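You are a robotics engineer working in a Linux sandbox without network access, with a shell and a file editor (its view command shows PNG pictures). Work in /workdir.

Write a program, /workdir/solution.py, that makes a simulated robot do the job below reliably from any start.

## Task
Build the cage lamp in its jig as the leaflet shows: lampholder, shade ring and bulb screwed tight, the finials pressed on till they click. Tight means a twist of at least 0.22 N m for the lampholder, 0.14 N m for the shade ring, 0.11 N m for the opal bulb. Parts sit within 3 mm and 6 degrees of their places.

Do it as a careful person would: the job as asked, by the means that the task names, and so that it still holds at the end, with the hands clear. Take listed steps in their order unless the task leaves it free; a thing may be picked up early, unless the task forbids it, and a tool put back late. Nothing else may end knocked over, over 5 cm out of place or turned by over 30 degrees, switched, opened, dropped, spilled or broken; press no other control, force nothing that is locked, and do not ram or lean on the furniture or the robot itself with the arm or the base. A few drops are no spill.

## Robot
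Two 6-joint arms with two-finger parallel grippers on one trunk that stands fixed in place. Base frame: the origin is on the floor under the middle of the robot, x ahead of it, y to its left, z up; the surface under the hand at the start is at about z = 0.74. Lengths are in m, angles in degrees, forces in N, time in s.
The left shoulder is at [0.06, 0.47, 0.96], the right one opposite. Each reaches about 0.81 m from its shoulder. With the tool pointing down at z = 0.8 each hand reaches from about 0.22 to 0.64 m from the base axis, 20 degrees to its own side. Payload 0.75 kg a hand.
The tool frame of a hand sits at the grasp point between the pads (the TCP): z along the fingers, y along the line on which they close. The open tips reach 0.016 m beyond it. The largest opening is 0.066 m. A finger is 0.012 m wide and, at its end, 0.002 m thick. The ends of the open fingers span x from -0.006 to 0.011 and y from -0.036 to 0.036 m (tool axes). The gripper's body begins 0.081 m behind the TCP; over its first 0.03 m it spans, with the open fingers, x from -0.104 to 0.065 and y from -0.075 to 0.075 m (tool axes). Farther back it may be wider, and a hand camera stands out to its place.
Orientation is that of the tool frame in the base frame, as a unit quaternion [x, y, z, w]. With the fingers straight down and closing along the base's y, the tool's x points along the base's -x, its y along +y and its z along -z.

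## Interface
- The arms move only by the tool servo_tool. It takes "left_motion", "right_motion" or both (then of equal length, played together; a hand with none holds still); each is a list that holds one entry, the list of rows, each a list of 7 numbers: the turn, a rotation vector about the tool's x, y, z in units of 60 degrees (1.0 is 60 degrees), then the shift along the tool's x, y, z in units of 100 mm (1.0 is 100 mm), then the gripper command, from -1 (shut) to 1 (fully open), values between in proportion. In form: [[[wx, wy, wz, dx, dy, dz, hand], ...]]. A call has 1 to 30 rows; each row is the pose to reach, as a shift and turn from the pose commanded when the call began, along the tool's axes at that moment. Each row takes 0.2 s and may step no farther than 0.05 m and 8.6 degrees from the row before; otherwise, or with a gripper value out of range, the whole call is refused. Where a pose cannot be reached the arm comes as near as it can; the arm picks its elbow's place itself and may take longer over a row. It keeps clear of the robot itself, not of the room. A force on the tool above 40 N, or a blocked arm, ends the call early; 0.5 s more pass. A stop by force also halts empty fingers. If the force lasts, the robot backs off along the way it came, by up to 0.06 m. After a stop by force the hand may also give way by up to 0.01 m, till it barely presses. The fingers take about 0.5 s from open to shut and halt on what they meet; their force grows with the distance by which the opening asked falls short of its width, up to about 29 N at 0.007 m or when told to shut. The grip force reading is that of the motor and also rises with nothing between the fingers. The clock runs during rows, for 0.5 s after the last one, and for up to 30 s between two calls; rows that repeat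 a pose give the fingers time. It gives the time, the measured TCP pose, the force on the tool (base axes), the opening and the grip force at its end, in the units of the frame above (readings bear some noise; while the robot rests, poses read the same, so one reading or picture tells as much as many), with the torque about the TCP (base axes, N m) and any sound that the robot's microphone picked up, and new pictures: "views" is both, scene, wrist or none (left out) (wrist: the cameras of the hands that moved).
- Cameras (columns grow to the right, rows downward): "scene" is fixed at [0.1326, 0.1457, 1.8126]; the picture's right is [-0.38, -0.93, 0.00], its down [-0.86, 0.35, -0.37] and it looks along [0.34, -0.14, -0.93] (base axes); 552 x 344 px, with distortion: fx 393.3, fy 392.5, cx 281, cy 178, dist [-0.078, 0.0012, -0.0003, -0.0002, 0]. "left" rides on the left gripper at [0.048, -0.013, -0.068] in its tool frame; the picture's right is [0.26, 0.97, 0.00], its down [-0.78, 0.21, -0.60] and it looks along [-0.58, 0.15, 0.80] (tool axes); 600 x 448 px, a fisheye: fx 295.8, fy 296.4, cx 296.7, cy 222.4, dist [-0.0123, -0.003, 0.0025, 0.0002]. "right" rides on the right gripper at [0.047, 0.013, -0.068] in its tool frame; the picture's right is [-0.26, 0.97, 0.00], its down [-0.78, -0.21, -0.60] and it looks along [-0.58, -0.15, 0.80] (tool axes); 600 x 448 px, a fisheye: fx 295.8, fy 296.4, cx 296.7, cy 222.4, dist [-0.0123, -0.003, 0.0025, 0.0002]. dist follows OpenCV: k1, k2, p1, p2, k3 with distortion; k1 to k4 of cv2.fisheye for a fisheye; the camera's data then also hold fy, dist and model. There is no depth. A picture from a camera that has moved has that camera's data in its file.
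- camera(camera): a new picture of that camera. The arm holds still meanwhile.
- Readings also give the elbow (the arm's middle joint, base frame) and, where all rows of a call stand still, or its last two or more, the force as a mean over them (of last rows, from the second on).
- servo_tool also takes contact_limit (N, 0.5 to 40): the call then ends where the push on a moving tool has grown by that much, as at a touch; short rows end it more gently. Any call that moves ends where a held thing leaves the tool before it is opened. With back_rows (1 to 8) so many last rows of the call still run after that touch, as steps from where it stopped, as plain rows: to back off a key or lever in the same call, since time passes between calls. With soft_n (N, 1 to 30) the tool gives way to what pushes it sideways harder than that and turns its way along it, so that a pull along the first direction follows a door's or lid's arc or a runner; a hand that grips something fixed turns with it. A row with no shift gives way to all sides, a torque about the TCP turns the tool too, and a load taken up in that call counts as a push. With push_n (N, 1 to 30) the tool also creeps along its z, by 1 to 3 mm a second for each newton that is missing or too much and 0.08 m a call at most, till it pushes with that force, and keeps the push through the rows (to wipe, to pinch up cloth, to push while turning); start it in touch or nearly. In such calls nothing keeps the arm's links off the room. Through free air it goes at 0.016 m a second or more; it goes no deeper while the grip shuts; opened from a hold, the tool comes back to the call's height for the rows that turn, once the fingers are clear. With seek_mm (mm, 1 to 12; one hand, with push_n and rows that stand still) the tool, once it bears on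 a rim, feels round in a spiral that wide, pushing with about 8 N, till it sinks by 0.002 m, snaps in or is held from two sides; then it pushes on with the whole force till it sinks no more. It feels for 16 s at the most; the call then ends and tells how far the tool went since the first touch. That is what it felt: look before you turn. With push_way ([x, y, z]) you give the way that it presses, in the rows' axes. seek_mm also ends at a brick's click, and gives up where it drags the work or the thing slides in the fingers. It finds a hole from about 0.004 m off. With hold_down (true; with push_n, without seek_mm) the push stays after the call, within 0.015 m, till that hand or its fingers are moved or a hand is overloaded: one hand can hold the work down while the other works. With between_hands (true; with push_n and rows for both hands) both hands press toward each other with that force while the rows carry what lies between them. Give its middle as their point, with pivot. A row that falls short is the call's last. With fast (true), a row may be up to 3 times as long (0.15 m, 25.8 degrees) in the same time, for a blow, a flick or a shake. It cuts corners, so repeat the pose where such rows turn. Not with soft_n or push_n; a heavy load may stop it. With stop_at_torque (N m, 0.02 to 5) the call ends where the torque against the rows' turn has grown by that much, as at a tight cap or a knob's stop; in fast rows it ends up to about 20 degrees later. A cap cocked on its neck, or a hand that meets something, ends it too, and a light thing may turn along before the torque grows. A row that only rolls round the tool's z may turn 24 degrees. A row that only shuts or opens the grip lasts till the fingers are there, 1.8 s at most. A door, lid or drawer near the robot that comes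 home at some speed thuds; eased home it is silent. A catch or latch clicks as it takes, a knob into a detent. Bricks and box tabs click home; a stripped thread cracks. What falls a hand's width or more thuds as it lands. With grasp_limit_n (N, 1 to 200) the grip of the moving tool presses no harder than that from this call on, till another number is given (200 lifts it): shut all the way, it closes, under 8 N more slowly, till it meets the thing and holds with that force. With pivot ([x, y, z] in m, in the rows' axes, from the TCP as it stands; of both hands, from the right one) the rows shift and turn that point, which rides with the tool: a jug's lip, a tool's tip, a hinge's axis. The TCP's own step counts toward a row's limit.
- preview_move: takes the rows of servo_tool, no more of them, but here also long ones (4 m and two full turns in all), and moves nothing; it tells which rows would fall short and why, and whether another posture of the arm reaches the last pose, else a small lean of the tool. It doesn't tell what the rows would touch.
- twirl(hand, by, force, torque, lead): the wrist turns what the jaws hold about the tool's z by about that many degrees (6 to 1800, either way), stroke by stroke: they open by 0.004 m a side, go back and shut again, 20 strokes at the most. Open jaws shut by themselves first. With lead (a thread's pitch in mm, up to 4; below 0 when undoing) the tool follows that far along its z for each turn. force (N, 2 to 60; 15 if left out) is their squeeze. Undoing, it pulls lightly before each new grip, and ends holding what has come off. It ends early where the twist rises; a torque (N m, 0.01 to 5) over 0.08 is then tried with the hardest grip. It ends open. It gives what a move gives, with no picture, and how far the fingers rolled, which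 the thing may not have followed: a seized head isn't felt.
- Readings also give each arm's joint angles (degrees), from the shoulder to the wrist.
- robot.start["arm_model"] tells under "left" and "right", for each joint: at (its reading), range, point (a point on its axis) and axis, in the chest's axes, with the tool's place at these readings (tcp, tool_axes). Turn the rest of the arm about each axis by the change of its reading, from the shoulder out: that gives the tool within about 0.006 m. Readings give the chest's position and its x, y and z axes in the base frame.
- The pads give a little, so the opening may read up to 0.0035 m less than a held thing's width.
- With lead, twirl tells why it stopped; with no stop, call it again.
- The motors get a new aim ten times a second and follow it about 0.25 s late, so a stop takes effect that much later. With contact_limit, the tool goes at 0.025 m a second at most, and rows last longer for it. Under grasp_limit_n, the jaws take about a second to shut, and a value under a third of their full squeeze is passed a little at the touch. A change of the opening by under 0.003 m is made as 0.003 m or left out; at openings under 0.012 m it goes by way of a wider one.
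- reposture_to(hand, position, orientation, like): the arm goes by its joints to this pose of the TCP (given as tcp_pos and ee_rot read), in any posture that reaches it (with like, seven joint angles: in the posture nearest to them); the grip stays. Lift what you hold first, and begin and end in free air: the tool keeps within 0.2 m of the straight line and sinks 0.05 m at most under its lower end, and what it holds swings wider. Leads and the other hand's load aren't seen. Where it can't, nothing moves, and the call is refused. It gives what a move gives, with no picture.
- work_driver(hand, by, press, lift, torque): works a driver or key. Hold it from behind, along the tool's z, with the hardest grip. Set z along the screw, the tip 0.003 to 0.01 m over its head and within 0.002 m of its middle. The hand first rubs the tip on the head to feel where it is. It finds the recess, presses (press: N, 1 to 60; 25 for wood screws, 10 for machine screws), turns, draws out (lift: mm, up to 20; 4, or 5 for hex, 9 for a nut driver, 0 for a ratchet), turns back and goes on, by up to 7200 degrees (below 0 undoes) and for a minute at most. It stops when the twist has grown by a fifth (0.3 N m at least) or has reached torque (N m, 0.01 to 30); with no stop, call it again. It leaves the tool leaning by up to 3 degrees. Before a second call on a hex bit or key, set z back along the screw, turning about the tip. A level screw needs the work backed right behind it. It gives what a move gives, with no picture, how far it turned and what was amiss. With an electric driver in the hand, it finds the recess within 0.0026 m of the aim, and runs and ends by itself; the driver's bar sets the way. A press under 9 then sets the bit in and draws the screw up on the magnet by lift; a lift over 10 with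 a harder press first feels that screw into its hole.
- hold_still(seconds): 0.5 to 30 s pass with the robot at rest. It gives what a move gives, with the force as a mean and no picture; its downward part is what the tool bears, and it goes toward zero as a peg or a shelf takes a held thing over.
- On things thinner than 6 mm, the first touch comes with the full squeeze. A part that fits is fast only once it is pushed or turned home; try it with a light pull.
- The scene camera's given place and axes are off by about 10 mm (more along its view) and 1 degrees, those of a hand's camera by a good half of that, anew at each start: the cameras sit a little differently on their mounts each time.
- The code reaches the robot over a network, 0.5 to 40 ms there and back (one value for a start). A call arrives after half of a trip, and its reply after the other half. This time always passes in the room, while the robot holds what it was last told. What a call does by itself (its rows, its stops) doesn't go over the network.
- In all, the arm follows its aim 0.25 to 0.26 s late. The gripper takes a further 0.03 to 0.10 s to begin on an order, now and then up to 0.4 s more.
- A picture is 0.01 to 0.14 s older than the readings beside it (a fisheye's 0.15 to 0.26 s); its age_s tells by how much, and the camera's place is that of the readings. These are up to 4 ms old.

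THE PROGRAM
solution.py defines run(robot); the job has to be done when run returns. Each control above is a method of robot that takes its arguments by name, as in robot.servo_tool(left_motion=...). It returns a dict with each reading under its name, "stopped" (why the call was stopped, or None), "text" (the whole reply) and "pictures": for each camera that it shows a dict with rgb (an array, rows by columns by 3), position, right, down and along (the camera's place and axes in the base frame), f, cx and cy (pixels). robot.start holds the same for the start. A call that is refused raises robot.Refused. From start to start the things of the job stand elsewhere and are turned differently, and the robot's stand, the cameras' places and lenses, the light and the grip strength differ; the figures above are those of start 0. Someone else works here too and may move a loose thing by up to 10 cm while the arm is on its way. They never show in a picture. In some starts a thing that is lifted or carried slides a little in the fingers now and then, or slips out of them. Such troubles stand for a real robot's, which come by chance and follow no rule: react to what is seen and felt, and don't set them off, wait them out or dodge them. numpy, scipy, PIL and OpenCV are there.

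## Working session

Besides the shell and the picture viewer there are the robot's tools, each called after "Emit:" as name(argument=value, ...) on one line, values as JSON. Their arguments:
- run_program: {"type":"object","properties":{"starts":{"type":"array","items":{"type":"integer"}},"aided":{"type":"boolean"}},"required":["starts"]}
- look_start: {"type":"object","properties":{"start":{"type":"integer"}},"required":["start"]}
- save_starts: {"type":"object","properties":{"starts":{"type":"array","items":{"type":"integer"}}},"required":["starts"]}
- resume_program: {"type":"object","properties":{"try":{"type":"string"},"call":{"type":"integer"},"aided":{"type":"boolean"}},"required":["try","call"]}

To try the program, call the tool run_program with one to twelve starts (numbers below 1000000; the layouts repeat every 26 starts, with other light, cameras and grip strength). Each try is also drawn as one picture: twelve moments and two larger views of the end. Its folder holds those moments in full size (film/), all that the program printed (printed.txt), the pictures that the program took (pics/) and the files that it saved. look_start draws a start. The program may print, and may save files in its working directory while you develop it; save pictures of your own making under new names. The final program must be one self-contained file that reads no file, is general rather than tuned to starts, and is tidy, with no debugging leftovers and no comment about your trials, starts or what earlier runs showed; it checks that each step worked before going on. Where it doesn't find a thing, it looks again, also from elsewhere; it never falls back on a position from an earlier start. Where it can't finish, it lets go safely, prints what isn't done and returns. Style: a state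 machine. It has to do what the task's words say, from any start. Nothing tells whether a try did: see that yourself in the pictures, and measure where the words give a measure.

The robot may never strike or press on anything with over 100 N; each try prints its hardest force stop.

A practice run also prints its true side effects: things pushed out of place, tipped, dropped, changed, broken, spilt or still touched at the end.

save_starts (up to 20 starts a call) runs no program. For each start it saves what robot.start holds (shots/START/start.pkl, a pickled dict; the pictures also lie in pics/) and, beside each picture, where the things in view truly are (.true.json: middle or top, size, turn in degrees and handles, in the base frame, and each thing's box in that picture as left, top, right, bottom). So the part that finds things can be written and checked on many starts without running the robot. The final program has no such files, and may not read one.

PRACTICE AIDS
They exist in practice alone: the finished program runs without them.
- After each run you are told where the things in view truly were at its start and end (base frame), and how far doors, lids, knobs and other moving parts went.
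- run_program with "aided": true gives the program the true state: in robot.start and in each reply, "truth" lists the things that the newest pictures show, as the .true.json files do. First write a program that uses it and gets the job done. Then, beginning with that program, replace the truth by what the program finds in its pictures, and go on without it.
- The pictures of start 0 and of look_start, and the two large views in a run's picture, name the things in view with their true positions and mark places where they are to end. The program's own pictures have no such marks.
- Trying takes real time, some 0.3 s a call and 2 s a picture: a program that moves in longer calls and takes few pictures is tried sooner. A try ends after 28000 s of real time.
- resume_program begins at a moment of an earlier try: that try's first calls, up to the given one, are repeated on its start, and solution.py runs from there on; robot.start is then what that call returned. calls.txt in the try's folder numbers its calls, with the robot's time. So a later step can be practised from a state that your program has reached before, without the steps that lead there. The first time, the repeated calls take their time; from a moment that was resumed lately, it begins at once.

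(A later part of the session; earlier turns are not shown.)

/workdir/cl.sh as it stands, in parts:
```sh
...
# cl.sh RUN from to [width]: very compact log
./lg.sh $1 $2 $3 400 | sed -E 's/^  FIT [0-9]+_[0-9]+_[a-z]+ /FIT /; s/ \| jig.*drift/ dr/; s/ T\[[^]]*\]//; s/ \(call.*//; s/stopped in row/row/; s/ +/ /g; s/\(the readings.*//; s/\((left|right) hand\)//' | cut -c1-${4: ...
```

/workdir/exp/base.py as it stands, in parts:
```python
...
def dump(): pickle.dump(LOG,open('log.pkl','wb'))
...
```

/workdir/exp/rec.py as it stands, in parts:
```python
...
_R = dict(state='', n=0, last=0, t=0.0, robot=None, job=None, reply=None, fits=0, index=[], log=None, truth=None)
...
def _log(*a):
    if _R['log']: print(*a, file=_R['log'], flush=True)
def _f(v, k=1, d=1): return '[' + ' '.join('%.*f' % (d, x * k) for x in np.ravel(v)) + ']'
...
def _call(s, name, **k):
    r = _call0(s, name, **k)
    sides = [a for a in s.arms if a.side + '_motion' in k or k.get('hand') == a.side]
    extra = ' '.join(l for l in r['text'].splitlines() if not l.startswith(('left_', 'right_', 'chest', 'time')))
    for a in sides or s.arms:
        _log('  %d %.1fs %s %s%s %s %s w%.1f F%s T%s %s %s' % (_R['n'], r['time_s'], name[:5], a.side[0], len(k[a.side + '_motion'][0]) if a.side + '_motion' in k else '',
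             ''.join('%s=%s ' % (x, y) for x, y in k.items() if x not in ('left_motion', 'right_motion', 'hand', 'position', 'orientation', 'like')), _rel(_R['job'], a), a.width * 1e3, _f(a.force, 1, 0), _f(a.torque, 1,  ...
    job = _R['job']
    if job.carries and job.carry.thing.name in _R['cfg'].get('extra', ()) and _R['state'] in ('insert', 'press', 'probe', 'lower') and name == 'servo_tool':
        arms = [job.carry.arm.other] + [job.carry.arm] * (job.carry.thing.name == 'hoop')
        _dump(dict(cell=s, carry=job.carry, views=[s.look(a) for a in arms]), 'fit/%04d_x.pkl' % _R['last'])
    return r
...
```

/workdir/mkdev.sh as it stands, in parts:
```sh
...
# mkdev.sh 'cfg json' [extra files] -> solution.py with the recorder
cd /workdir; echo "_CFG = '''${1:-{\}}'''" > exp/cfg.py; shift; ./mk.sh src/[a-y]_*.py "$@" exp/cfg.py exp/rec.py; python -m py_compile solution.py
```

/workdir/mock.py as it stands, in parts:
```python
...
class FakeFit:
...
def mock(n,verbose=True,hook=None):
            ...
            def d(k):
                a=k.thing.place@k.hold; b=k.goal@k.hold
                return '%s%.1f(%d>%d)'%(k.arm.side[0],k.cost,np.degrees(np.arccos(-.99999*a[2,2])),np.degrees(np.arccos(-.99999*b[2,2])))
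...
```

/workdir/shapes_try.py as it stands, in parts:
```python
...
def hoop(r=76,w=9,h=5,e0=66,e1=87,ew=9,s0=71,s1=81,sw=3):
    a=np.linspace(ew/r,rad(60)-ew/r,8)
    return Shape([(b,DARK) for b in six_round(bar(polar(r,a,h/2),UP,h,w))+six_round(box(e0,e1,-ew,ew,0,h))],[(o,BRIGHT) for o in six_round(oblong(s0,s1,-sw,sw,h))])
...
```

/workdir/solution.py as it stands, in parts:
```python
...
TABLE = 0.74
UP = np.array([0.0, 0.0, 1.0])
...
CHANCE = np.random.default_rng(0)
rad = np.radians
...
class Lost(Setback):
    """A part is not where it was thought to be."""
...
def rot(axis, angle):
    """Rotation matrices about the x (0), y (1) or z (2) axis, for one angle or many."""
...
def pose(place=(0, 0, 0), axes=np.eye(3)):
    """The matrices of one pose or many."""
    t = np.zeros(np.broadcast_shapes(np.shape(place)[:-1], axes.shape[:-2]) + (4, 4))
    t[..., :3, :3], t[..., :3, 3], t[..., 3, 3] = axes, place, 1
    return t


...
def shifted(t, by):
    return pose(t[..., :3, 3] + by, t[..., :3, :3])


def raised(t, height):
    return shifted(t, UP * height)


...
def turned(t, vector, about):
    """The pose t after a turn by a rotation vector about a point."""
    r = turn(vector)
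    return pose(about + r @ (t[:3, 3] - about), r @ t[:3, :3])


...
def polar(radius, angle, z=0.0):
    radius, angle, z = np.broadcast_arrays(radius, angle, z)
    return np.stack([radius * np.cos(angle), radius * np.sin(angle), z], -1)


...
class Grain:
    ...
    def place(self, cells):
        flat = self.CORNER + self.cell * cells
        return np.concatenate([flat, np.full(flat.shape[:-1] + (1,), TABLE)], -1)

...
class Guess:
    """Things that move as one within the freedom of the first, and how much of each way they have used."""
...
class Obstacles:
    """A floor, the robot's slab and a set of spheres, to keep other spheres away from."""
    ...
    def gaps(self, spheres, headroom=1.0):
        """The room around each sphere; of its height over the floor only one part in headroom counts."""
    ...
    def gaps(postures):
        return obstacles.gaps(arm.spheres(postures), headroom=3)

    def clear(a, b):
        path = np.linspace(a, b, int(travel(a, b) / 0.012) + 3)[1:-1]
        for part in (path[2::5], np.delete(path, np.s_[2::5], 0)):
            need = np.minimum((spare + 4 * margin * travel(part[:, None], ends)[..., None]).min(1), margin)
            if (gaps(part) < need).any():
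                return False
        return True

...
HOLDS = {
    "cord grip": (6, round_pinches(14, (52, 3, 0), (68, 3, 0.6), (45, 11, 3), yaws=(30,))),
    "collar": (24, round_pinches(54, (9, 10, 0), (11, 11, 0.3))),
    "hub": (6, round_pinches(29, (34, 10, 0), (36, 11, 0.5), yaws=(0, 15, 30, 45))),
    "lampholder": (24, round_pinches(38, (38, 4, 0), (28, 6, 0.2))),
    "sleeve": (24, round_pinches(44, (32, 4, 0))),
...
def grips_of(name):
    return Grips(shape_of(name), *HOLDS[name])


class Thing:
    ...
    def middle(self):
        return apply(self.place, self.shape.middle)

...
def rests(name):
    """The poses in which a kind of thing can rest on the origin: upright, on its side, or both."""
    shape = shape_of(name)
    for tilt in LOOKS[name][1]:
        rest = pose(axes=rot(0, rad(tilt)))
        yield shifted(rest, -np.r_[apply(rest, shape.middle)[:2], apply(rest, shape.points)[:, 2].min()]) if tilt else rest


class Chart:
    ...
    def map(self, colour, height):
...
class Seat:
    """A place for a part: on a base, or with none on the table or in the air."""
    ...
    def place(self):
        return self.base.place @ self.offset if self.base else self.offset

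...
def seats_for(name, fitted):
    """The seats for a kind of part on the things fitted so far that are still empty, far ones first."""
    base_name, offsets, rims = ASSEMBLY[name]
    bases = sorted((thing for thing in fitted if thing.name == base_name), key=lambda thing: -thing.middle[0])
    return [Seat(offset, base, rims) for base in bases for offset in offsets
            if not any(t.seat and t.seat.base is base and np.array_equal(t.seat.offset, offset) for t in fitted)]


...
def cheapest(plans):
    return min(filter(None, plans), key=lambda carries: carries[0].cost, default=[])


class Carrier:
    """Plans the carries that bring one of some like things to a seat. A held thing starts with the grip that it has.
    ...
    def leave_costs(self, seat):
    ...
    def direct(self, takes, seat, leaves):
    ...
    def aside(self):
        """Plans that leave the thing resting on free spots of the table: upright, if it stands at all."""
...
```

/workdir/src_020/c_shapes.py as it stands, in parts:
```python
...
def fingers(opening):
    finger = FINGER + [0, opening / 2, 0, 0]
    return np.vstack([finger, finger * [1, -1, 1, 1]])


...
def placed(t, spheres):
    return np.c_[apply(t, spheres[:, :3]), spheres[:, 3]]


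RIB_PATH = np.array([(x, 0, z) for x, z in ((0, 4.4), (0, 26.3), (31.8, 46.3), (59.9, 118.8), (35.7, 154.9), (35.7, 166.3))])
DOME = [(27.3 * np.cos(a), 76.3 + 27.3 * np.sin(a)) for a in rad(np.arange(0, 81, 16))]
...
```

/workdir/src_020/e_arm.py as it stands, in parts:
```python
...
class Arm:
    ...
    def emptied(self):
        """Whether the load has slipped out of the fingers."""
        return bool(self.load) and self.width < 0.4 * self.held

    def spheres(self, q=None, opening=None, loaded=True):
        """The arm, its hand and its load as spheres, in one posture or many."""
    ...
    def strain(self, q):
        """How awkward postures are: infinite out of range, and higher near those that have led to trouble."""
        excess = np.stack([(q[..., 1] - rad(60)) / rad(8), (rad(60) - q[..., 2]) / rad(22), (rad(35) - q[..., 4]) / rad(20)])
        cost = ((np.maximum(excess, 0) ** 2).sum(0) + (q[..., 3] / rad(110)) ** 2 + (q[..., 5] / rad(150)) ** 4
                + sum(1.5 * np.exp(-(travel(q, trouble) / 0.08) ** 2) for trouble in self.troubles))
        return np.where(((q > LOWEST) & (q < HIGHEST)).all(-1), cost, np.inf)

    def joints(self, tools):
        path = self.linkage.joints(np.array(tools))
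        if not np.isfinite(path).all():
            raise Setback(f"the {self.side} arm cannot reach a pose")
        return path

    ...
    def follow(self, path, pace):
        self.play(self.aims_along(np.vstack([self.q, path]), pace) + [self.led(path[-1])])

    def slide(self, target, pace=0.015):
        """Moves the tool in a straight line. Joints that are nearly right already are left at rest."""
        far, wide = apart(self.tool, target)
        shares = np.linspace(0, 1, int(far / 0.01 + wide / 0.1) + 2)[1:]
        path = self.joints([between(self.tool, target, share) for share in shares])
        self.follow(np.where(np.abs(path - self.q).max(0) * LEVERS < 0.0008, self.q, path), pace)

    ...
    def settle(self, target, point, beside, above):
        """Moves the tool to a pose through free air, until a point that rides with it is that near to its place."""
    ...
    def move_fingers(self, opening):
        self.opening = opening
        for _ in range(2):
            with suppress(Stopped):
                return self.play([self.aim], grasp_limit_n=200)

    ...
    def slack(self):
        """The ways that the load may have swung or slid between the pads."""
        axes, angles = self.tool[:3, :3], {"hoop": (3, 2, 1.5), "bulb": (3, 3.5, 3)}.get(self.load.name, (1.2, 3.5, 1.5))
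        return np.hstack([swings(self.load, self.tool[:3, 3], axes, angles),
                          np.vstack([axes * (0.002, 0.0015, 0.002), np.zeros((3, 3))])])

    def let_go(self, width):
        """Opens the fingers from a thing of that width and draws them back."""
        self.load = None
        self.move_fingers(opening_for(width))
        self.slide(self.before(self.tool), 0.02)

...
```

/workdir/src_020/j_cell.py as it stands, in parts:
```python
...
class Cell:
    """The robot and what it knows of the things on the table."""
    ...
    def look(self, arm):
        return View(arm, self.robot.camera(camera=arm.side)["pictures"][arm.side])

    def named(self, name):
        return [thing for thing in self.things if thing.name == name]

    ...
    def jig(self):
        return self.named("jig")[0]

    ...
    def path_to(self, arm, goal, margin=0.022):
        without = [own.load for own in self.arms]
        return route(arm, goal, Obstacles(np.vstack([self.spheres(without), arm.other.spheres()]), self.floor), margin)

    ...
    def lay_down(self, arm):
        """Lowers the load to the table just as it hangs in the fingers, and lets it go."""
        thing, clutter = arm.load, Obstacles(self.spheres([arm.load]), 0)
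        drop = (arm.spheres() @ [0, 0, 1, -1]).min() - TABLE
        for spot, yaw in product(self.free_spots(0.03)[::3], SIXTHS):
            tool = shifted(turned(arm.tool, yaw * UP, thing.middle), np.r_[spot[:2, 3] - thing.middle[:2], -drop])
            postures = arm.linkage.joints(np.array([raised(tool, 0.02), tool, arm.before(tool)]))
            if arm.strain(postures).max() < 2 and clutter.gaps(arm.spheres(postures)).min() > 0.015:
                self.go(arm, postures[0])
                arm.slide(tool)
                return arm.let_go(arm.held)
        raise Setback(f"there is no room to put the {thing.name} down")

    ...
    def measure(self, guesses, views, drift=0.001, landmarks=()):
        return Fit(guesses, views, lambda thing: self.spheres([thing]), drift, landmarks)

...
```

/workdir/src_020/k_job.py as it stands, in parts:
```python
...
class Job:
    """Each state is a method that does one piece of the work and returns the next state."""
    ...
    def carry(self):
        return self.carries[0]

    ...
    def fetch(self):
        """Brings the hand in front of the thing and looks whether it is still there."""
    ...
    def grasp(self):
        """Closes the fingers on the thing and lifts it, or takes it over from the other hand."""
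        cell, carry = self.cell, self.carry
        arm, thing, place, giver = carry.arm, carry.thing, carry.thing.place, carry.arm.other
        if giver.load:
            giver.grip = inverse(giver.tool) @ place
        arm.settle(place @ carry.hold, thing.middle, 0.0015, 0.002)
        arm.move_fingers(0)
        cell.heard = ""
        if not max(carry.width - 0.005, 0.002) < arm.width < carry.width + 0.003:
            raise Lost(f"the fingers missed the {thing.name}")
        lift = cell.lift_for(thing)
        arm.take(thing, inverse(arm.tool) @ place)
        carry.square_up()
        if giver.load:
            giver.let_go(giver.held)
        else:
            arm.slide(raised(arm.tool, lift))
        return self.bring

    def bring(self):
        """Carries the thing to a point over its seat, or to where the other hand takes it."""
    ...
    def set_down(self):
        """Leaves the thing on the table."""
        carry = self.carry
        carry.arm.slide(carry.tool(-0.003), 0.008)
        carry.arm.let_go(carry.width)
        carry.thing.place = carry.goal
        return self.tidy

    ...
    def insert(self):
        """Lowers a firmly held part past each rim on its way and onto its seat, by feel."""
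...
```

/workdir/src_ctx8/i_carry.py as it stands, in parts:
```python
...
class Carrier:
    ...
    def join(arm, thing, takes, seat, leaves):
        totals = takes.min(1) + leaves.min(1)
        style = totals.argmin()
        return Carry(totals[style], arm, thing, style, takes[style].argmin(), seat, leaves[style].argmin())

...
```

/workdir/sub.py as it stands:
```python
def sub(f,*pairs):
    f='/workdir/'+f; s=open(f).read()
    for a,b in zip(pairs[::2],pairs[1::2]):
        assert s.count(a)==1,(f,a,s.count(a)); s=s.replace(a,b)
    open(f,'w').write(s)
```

View /workdir/v/a.png

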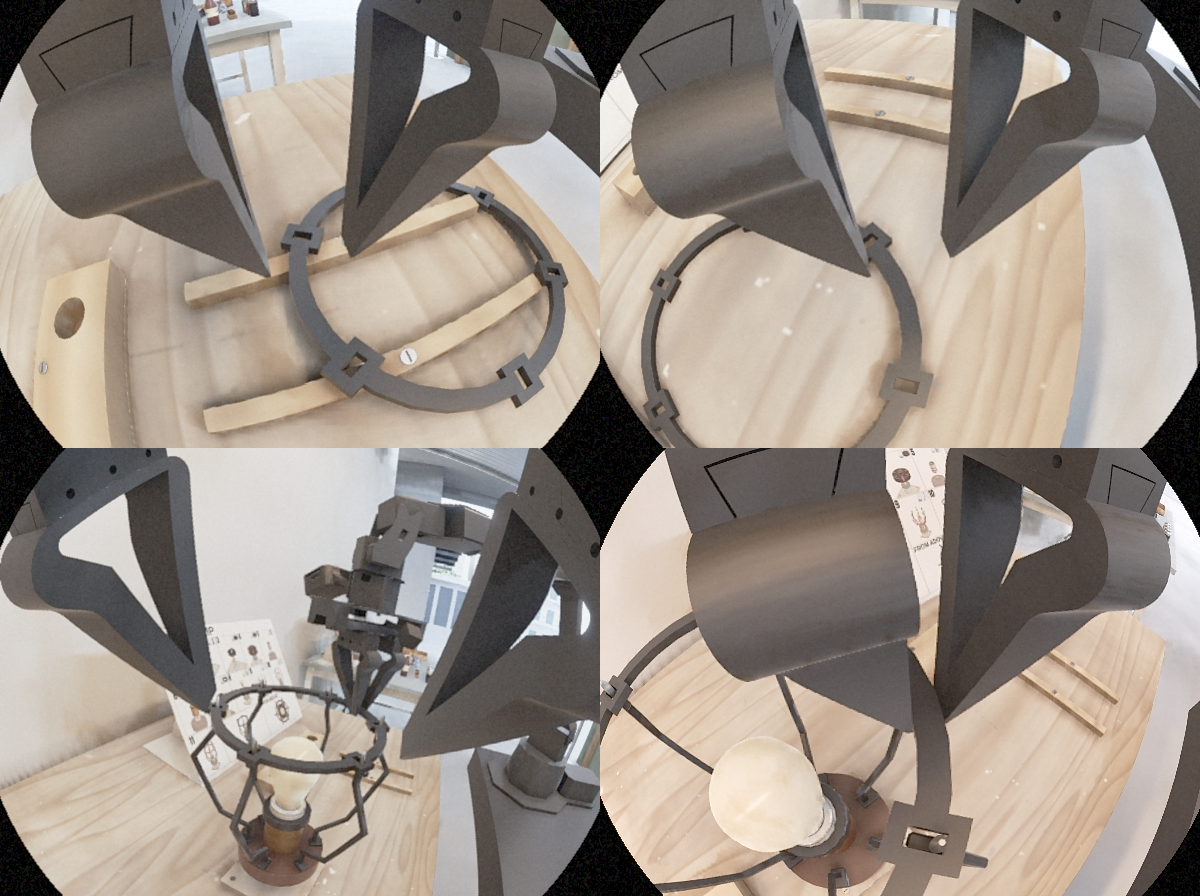

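```bash
cd /workdir && export OMP_NUM_THREADS=1 && python - <<'E'
from sub import sub
sub('src/k_job.py', '''        arm.settle(place @ carry.hold, thing.middle, 0.0015, 0.002)
        arm.move_fingers(0)
''', '''        arm.settle(place @ carry.hold, thing.middle, 0.0015, 0.002)
        if underside(placed(place @ carry.hold, fingers(0))) < TABLE + 0.0025:  # A flat thing needs the tips on the table.
            arm.slide(raised(place @ carry.hold, -0.004), 0.005)
        arm.move_fingers(0)
''')
sub('src/c_shapes.py', '''RIB_PATH =''', '''def underside(spheres):
    return (spheres[:, 2] - spheres[:, 3]).min()


RIB_PATH =''')
sub('src/j_cell.py', '''(arm.spheres() @ [0, 0, 1, -1]).min() - TABLE''', '''underside(arm.spheres()) - TABLE''')
sub('src/e_arm.py', '''self.width < 0.4 * self.held''', '''self.width < 0.001''')
sub('exp/rec.py', """w%.1f F%s T%s %s %s' %""", """w%.1f F%s T%s g%.0f %s %s' %""")
sub('exp/rec.py', """_f(a.torque, 1, 2), r['stopped'] or ''""", """_f(a.torque, 1, 2), r[a.side + '_gripper_force'], r['stopped'] or ''""")
sub('cl.sh', r"s/ T\[[^]]*\]//;", r"s/ T\[[^]]*\]( g-?[0-9]+)?//;")
E
cat > exp/hoop_test.py <<'E'
_TRIALS = [('rim', .035), ('eye', .035), ('mid', .035), ('rim', .018), ('eye', .035), ('flat', .035), ('flateye', .035), ('mid', .035), ('rim', .035), ('eye', .035)]
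def _hoop_choose(self):
    cell = self.cell; self.carries = []; self.setbacks.clear()
    if not cell.named('hoop'):
        self.wanted = 'hoop'; _R['misses'] = _R.get('misses', 0) + 1
        return self.search_table if _R['misses'] < 2 else None
    if not _TRIALS: return None
    kind, pace = _TRIALS.pop(0); hoop = cell.named('hoop')[0]; self.wanted = 'hoop'
    ats, width = {'rim': ((30,), 9), 'mid': ((22.5, 37.5), 9), 'eye': ((0,), 21), 'flat': ((22.5, 37.5), 9), 'flateye': ((0,), 21)}[kind]
    HOLDS['hoop'] = (6, [(polar(76.3, rad(at), 2.5), polar(sign, rad(at)), width, depth, cost) for at in ats for sign in (1, -1) for depth, cost in ((8, 0), (11.5, 1), (15, 3))])
    grips_of.cache_clear()
    carrier = Carrier(cell, [hoop])
    flat_next = _TRIALS and _TRIALS[0][0].startswith('flat')
    seats = [Seat(cell.named('racks')[0].place @ pose((x, -0.35, 0.012), rot(2, rad(a)))) for x in (-0.06,) for a in (0, 30)]
    plan = cheapest(carrier.direct(carrier.takes, seat, carrier.leave_costs(seat)) for seat in seats)
    if not plan: _log('  TRIAL no plan', kind); return self.choose
    self.carries = plan; carry = plan[0]; arm = carry.arm
    _log('  TRIAL', kind, pace, 'cost %.1f' % carry.cost, 'z %.1f' % ((hoop.middle[2] - TABLE) * 1e3), 'depth %.1f' % (1e3 * (hoop.place[2, 3] + .0025 - (hoop.place @ carry.hold)[2, 3])))
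    self.fetch(); self.grasp()
    def see():
        fit = cell.measure([Guess([hoop], 1.5 * arm.slack())], [cell.look(arm)])
        _log('  TRIAL width %.1f grip %.0f support %.2f' % (arm.width * 1e3, _R['reply'][arm.side + '_gripper_force'], fit.support[hoop]), 'moved', _f(fit.places[hoop][:3, 3] - hoop.place[:3, 3], 1e3))
        if abs(arm.width - arm.held) > .003:
            _log('  TRIAL flipped'); arm.slide(raised(arm.tool, .0)); arm.let_go(.02); raise Lost('flipped')
    see(); start = raised(arm.tool, .02); mid = hoop.middle + .02 * UP
    clutter = Obstacles(cell.spheres([hoop]))
    for n in range(3):
        goals = [turned(turned(shifted(start, by), CHANCE.choice([-1, 1]) * CHANCE.uniform(1.0, 1.7) * UP, mid + by), CHANCE.normal(0, .12, 3), mid + by) for by in CHANCE.uniform([-.03, -.1, .03], [.1, .1, .07], (200, 3))]
        qs = arm.linkage.joints(np.array(goals)); qs = qs[arm.strain(qs) < 1.5]; qs = qs[clutter.gaps(arm.spheres(qs)).min(-1) > .025]
        if not len(qs): continue
        for goal in (qs[0], arm.joints(start)):
            path = cell.path_to(arm, goal, .008)
            if path is not None: arm.follow(path, pace)
        see()
    if flat_next:
        for p in carrier.aside():
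            seat = p[0].seat; c2 = Carrier(cell, [hoop]); p2 = c2.direct(c2.takes, seat, c2.leave_costs(seat))
            if p2: self.carries = p2; break
    self.bring(); self.set_down(); _log('  TRIAL done')
    return self.choose
_hoop_choose.__name__ = 'choose'
Job.choose = _hoop_choose
def tidy(self): return self.choose
Job.tidy = tidy
_go0 = Cell.go_alone
E
cat > exp/drops.py <<'E'
import sys; sys.path.insert(0,'/workdir')
from mock import *
rng=np.random.default_rng(int(sys.argv[1])); N=4
def hook(job,name):
    c=job.cell
    if name!='choose' or not job.carries: return
    thing=job.carry.thing; kind=thing.name
    if kind in seen and (kind not in('rib','finial') or seen[kind]!=3): seen[kind]+=1; return
    seen[kind]=seen.get(kind,0)+1
    home=thing.place; clutter=Obstacles(c.spheres([thing]),0); res=[]
    for k in range(N):
        for _ in range(300):
            rest=list(rests(kind))[-1]; share=rng.choice([0,rng.uniform(),1])
            p=(1-share)*thing.middle[:2]+share*c.jig.middle[:2]+rng.normal(0,.06,2)
            t=pose(np.r_[p,TABLE],rot(2,rng.uniform(0,7)))@rest
            sp=thing.spheres(t)
            if clutter.gaps(sp).min()>0 and cKDTree(c.spheres([thing])[:,:2]).query(p)[0]>.004: break
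        thing.place=t; t0=time.time()
        plan=Carrier(c,[thing]).plan(seats_for(kind,c.fitted)[0])
        res.append('%s(%.0f,%.0f|g%.0f %.0fs)'%('%.1f'%plan[0].cost+('h' if len(plan)>1 else '' if plan[0].seat.base else 't') if plan else 'FAIL',*(1e3*(p-c.jig.middle[:2])),1e3*clutter.gaps(sp).min(),time.time()-t0))
        if not plan: pickle.dump((n,[(x.name,x.place,x.seat is not None) for x in c.things],c.things.index(thing)),open('/workdir/v/drop/%s_%d_%d_%d.pkl'%(kind.replace(' ',''),n,seen[kind],k),'wb'))
        thing.place=home
    print(n,kind,' '.join(res),flush=True)
import os; os.makedirs('/workdir/v/drop',exist_ok=True)
for n in map(int,sys.argv[1:]):
    seen={}; mock(n,False,hook)
E
sed -i 's/def _hoop_choose(self):/def _hoop_choose(self):/' exp/hoop_test.py; cp solution.py solution_020.py; ./mkdev.sh '{}' exp/hoop_test.py && (nohup nice python exp/drops.py 24 0 1 7 8 > v/drops.txt 2>&1 &) ; sleep 20; cat v/drops.txt; ls shots | tr '\n' ' '
```

```text
Traceback (most recent call last):
  File "/workdir/exp/drops.py", line 26, in <module>
    seen={}; mock(n,False,hook)
             ~~~~^^^^^^^^^^^^^^
  File "/workdir/mock.py", line 48, in mock
    c.things=[Thing(a,b) for a,b in pickle.load(open('/workdir/shots/%d/found.pkl'%n,'rb'))]; c.floor=TABLE
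                                                ~~~~^^^^^^^^^^^^^^^^^^^^^^^^^^^^^^^^^^^^^^
FileNotFoundError: [Errno 2] No such file or directory: '/workdir/shots/24/found.pkl'
0 1 10 11 12 13 14 15 16 17 18 19 2 20 21 22 23 24 25 26 27 28 3 4 5 50 51 52 53 6 7 8 9 
```

```bash
cd /workdir && export OMP_NUM_THREADS=1 && (nohup nice python exp/drops.py 50 0 1 7 8 > v/drops.txt 2>&1 &) ; sleep 25; cat v/drops.txt
```

```text
50 cord grip FAIL(40,-83|g3 3s) FAIL(-57,-82|g17 3s) FAIL(93,61|g7 3s) FAIL(-93,-71|g11 3s)
```

Emit:
run_program(starts=[49,34,76])

```text
start 49: the program ran to its end; ended at 492 s after 193 calls; force stops 1, the hardest at 48 N; side effects: cl hoop is still touched; picture: runs/021_start49/film.png
truly, at the start (base frame, m): cord grip middle [0.575, -0.295, 0.793], turned -90.0 degrees; lamp collar middle [0.578, -0.161, 0.748], turned -3.0 degrees; slotted hub middle [0.428, -0.283, 0.76], turned -102.0 degrees; brass sleeve middle [0.383, -0.149, 0.765], turned -40.0 degrees; cage rib middle [0.523, 0.315, 0.847], turned 0.0 degrees; cage rib middle [0.523, 0.265, 0.847], turned 0.0 degrees; cage rib middle [0.523, 0.215, 0.847], turned 0.0 degrees; cage rib middle [0.523, 0.165, 0.847], turned 0.0 degrees; cage rib middle [0.523, 0.115, 0.847], turned 0.0 degrees; cage rib middle [0.523, 0.065, 0.847], turned 0.0 degrees; cage hoop middle [0.364, -0.454, 0.754], turned -92.0 degrees; lampholder middle [0.566, -0.351, 0.783], turned -148.0 degrees; shade ring middle [0.575, -0.425, 0.77], turned -90.0 degrees; opal bulb middle [0.616, -0.535, 0.762], turned 14.0 degrees; brass finial middle [0.337, 0.05, 0.748], turned -91.0 degrees; brass finial middle [0.289, 0.002, 0.748], turned -22.0 degrees
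truly, at the end (base frame, m): cord grip middle [0.575, -0.295, 0.793], turned -90.0 degrees; lamp collar middle [0.578, -0.161, 0.748], turned -3.0 degrees; slotted hub middle [0.424, -0.264, 0.76], turned -109.0 degrees; brass sleeve middle [0.383, -0.149, 0.765], turned -40.0 degrees; cage rib middle [0.523, 0.315, 0.847], turned 0.0 degrees; cage rib middle [0.523, 0.265, 0.847], turned 0.0 degrees; cage rib middle [0.523, 0.215, 0.847], turned 0.0 degrees; cage rib middle [0.523, 0.165, 0.847], turned 0.0 degrees; cage rib middle [0.523, 0.115, 0.847], turned 0.0 degrees; cage rib middle [0.523, 0.065, 0.847], turned 0.0 degrees; cage hoop middle [0.435, -0.408, 0.811], turned 100.0 degrees; lampholder middle [0.566, -0.351, 0.783], turned -148.0 degrees; shade ring middle [0.575, -0.425, 0.77], turned -90.0 degrees; opal bulb middle [0.616, -0.535, 0.762], turned 14.0 degrees; brass finial middle [0.337, 0.05, 0.748], turned -91.0 degrees; brass finial middle [0.289, 0.002, 0.748], turned -22.0 degrees
choose: the right arm lost the hoop
choose: the right arm lost the hoop
choose: the right arm stopped in row 13 (right hand): the force on the tool passed its limit at 48 N (the readings are from after the stop); the commanded pose is now the measured one
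Traceback (most recent call last):
  File "solution.py", line 2493, in run
    job = _R['job'] = Job(r); job.run(job.survey)
                              ~~~~~~~^^^^^^^^^^^^
  File "solution.py", line 2007, in run
    state = self.step(state)
  File "solution.py", line 2455, in _step
    nxt = _step0(s, state)
  File "solution.py", line 2011, in step
    return state()
  File "solution.py", line 2265, in replan
    plan = onward and carrier.plan(seats_for(name, cell.fitted)[0]) or next(carrier.aside(), None)
                                   ~~~~~~~~~~~~~~~~~~~~~~~~~~~~^^^
IndexError: list index out of range

ended at call 193 time 492 fitted 0

start 34: the program ran to its end; ended at 551 s after 226 calls; force stops 0; side effects: none; picture: runs/021_start34/film.png
truly, at the start (base frame, m): cord grip middle [0.525, -0.145, 0.793], turned -90.0 degrees; lamp collar middle [0.431, 0.135, 0.748], turned -33.0 degrees; slotted hub middle [0.364, -0.105, 0.76], turned -23.0 degrees; brass sleeve middle [0.603, -0.194, 0.765], turned 162.0 degrees; cage rib middle [0.473, 0.465, 0.847], turned 0.0 degrees; cage rib middle [0.473, 0.415, 0.847], turned 0.0 degrees; cage rib middle [0.473, 0.365, 0.847], turned 0.0 degrees; cage rib middle [0.473, 0.315, 0.847], turned 0.0 degrees; cage rib middle [0.473, 0.265, 0.847], turned 0.0 degrees; cage rib middle [0.473, 0.215, 0.847], turned 0.0 degrees; cage hoop middle [0.345, -0.306, 0.754], turned -89.0 degrees; lampholder middle [0.533, -0.195, 0.792], turned -96.0 degrees; shade ring middle [0.525, -0.275, 0.77], turned -90.0 degrees; opal bulb middle [0.59, -0.01, 0.762], turned 69.0 degrees; brass finial middle [0.261, 0.12, 0.748], turned -28.0 degrees; brass finial middle [0.296, 0.379, 0.748],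 turned 139.0 degrees
truly, at the end (base frame, m): cord grip middle [0.525, -0.145, 0.793], turned -90.0 degrees; lamp collar middle [0.431, 0.135, 0.748], turned -33.0 degrees; slotted hub middle [0.364, -0.105, 0.76], turned -23.0 degrees; brass sleeve middle [0.603, -0.194, 0.765], turned 162.0 degrees; cage rib middle [0.473, 0.465, 0.847], turned 0.0 degrees; cage rib middle [0.473, 0.415, 0.847], turned 0.0 degrees; cage rib middle [0.473, 0.365, 0.847], turned 0.0 degrees; cage rib middle [0.473, 0.315, 0.847], turned 0.0 degrees; cage rib middle [0.473, 0.265, 0.847], turned 0.0 degrees; cage rib middle [0.473, 0.215, 0.847], turned 0.0 degrees; cage hoop middle [0.359, -0.298, 0.754], turned 149.0 degrees; lampholder middle [0.533, -0.195, 0.792], turned -96.0 degrees; shade ring middle [0.525, -0.275, 0.77], turned -90.0 degrees; opal bulb middle [0.59, -0.01, 0.762], turned 69.0 degrees; brass finial middle [0.261, 0.12, 0.748], turned -28.0 degrees; brass finial middle [0.296, 0.379, 0.748], turned 139.0 degrees
choose: the right arm lost the hoop
choose: the right arm lost the hoop
ended at call 226 time 551 fitted 0

start 76: the program ran to its end; ended at 590 s after 233 calls; force stops 0; side effects: none; picture: runs/021_start76/film.png
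truly, at the start (base frame, m): cord grip middle [0.525, -0.245, 0.793], turned -90.0 degrees; lamp collar middle [0.517, -0.186, 0.748], turned 90.0 degrees; slotted hub middle [0.28, -0.009, 0.76], turned 31.0 degrees; brass sleeve middle [0.522, -0.104, 0.765], turned -23.0 degrees; cage rib middle [0.473, 0.365, 0.847], turned 0.0 degrees; cage rib middle [0.473, 0.315, 0.847], turned 0.0 degrees; cage rib middle [0.473, 0.265, 0.847], turned 0.0 degrees; cage rib middle [0.473, 0.215, 0.847], turned 0.0 degrees; cage rib middle [0.473, 0.165, 0.847], turned 0.0 degrees; cage rib middle [0.473, 0.115, 0.847], turned 0.0 degrees; cage hoop middle [0.388, -0.306, 0.75], turned -90.0 degrees; lampholder middle [0.534, -0.294, 0.792], turned -93.0 degrees; shade ring middle [0.525, -0.375, 0.77], turned -90.0 degrees; opal bulb middle [0.577, -0.484, 0.762], turned -164.0 degrees; brass finial middle [0.562, 0.329, 0.748], turned -110.0 degrees; brass finial middle [0.33, 0.109, 0.748], turned -10.0 degrees
truly, at the end (base frame, m): cord grip middle [0.525, -0.245, 0.793], turned -90.0 degrees; lamp collar middle [0.517, -0.186, 0.748], turned 90.0 degrees; slotted hub middle [0.28, -0.009, 0.76], turned 31.0 degrees; brass sleeve middle [0.522, -0.104, 0.765], turned -23.0 degrees; cage rib middle [0.473, 0.365, 0.847], turned 0.0 degrees; cage rib middle [0.473, 0.315, 0.847], turned 0.0 degrees; cage rib middle [0.473, 0.265, 0.847], turned 0.0 degrees; cage rib middle [0.473, 0.215, 0.847], turned 0.0 degrees; cage rib middle [0.473, 0.165, 0.847], turned 0.0 degrees; cage rib middle [0.473, 0.115, 0.847], turned 0.0 degrees; cage hoop middle [0.356, -0.411, 0.754], turned 37.0 degrees; lampholder middle [0.534, -0.294, 0.792], turned -93.0 degrees; shade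 ring middle [0.525, -0.375, 0.77], turned -90.0 degrees; opal bulb middle [0.577, -0.484, 0.762], turned -164.0 degrees; brass finial middle [0.562, 0.329, 0.748], turned -110.0 degrees; brass finial middle [0.33, 0.109, 0.748], turned -10.0 degrees
choose: the right arm lost the hoop
choose: the right arm lost the hoop
choose: the right arm lost the hoop
ended at call 233 time 590 fitted 0
```

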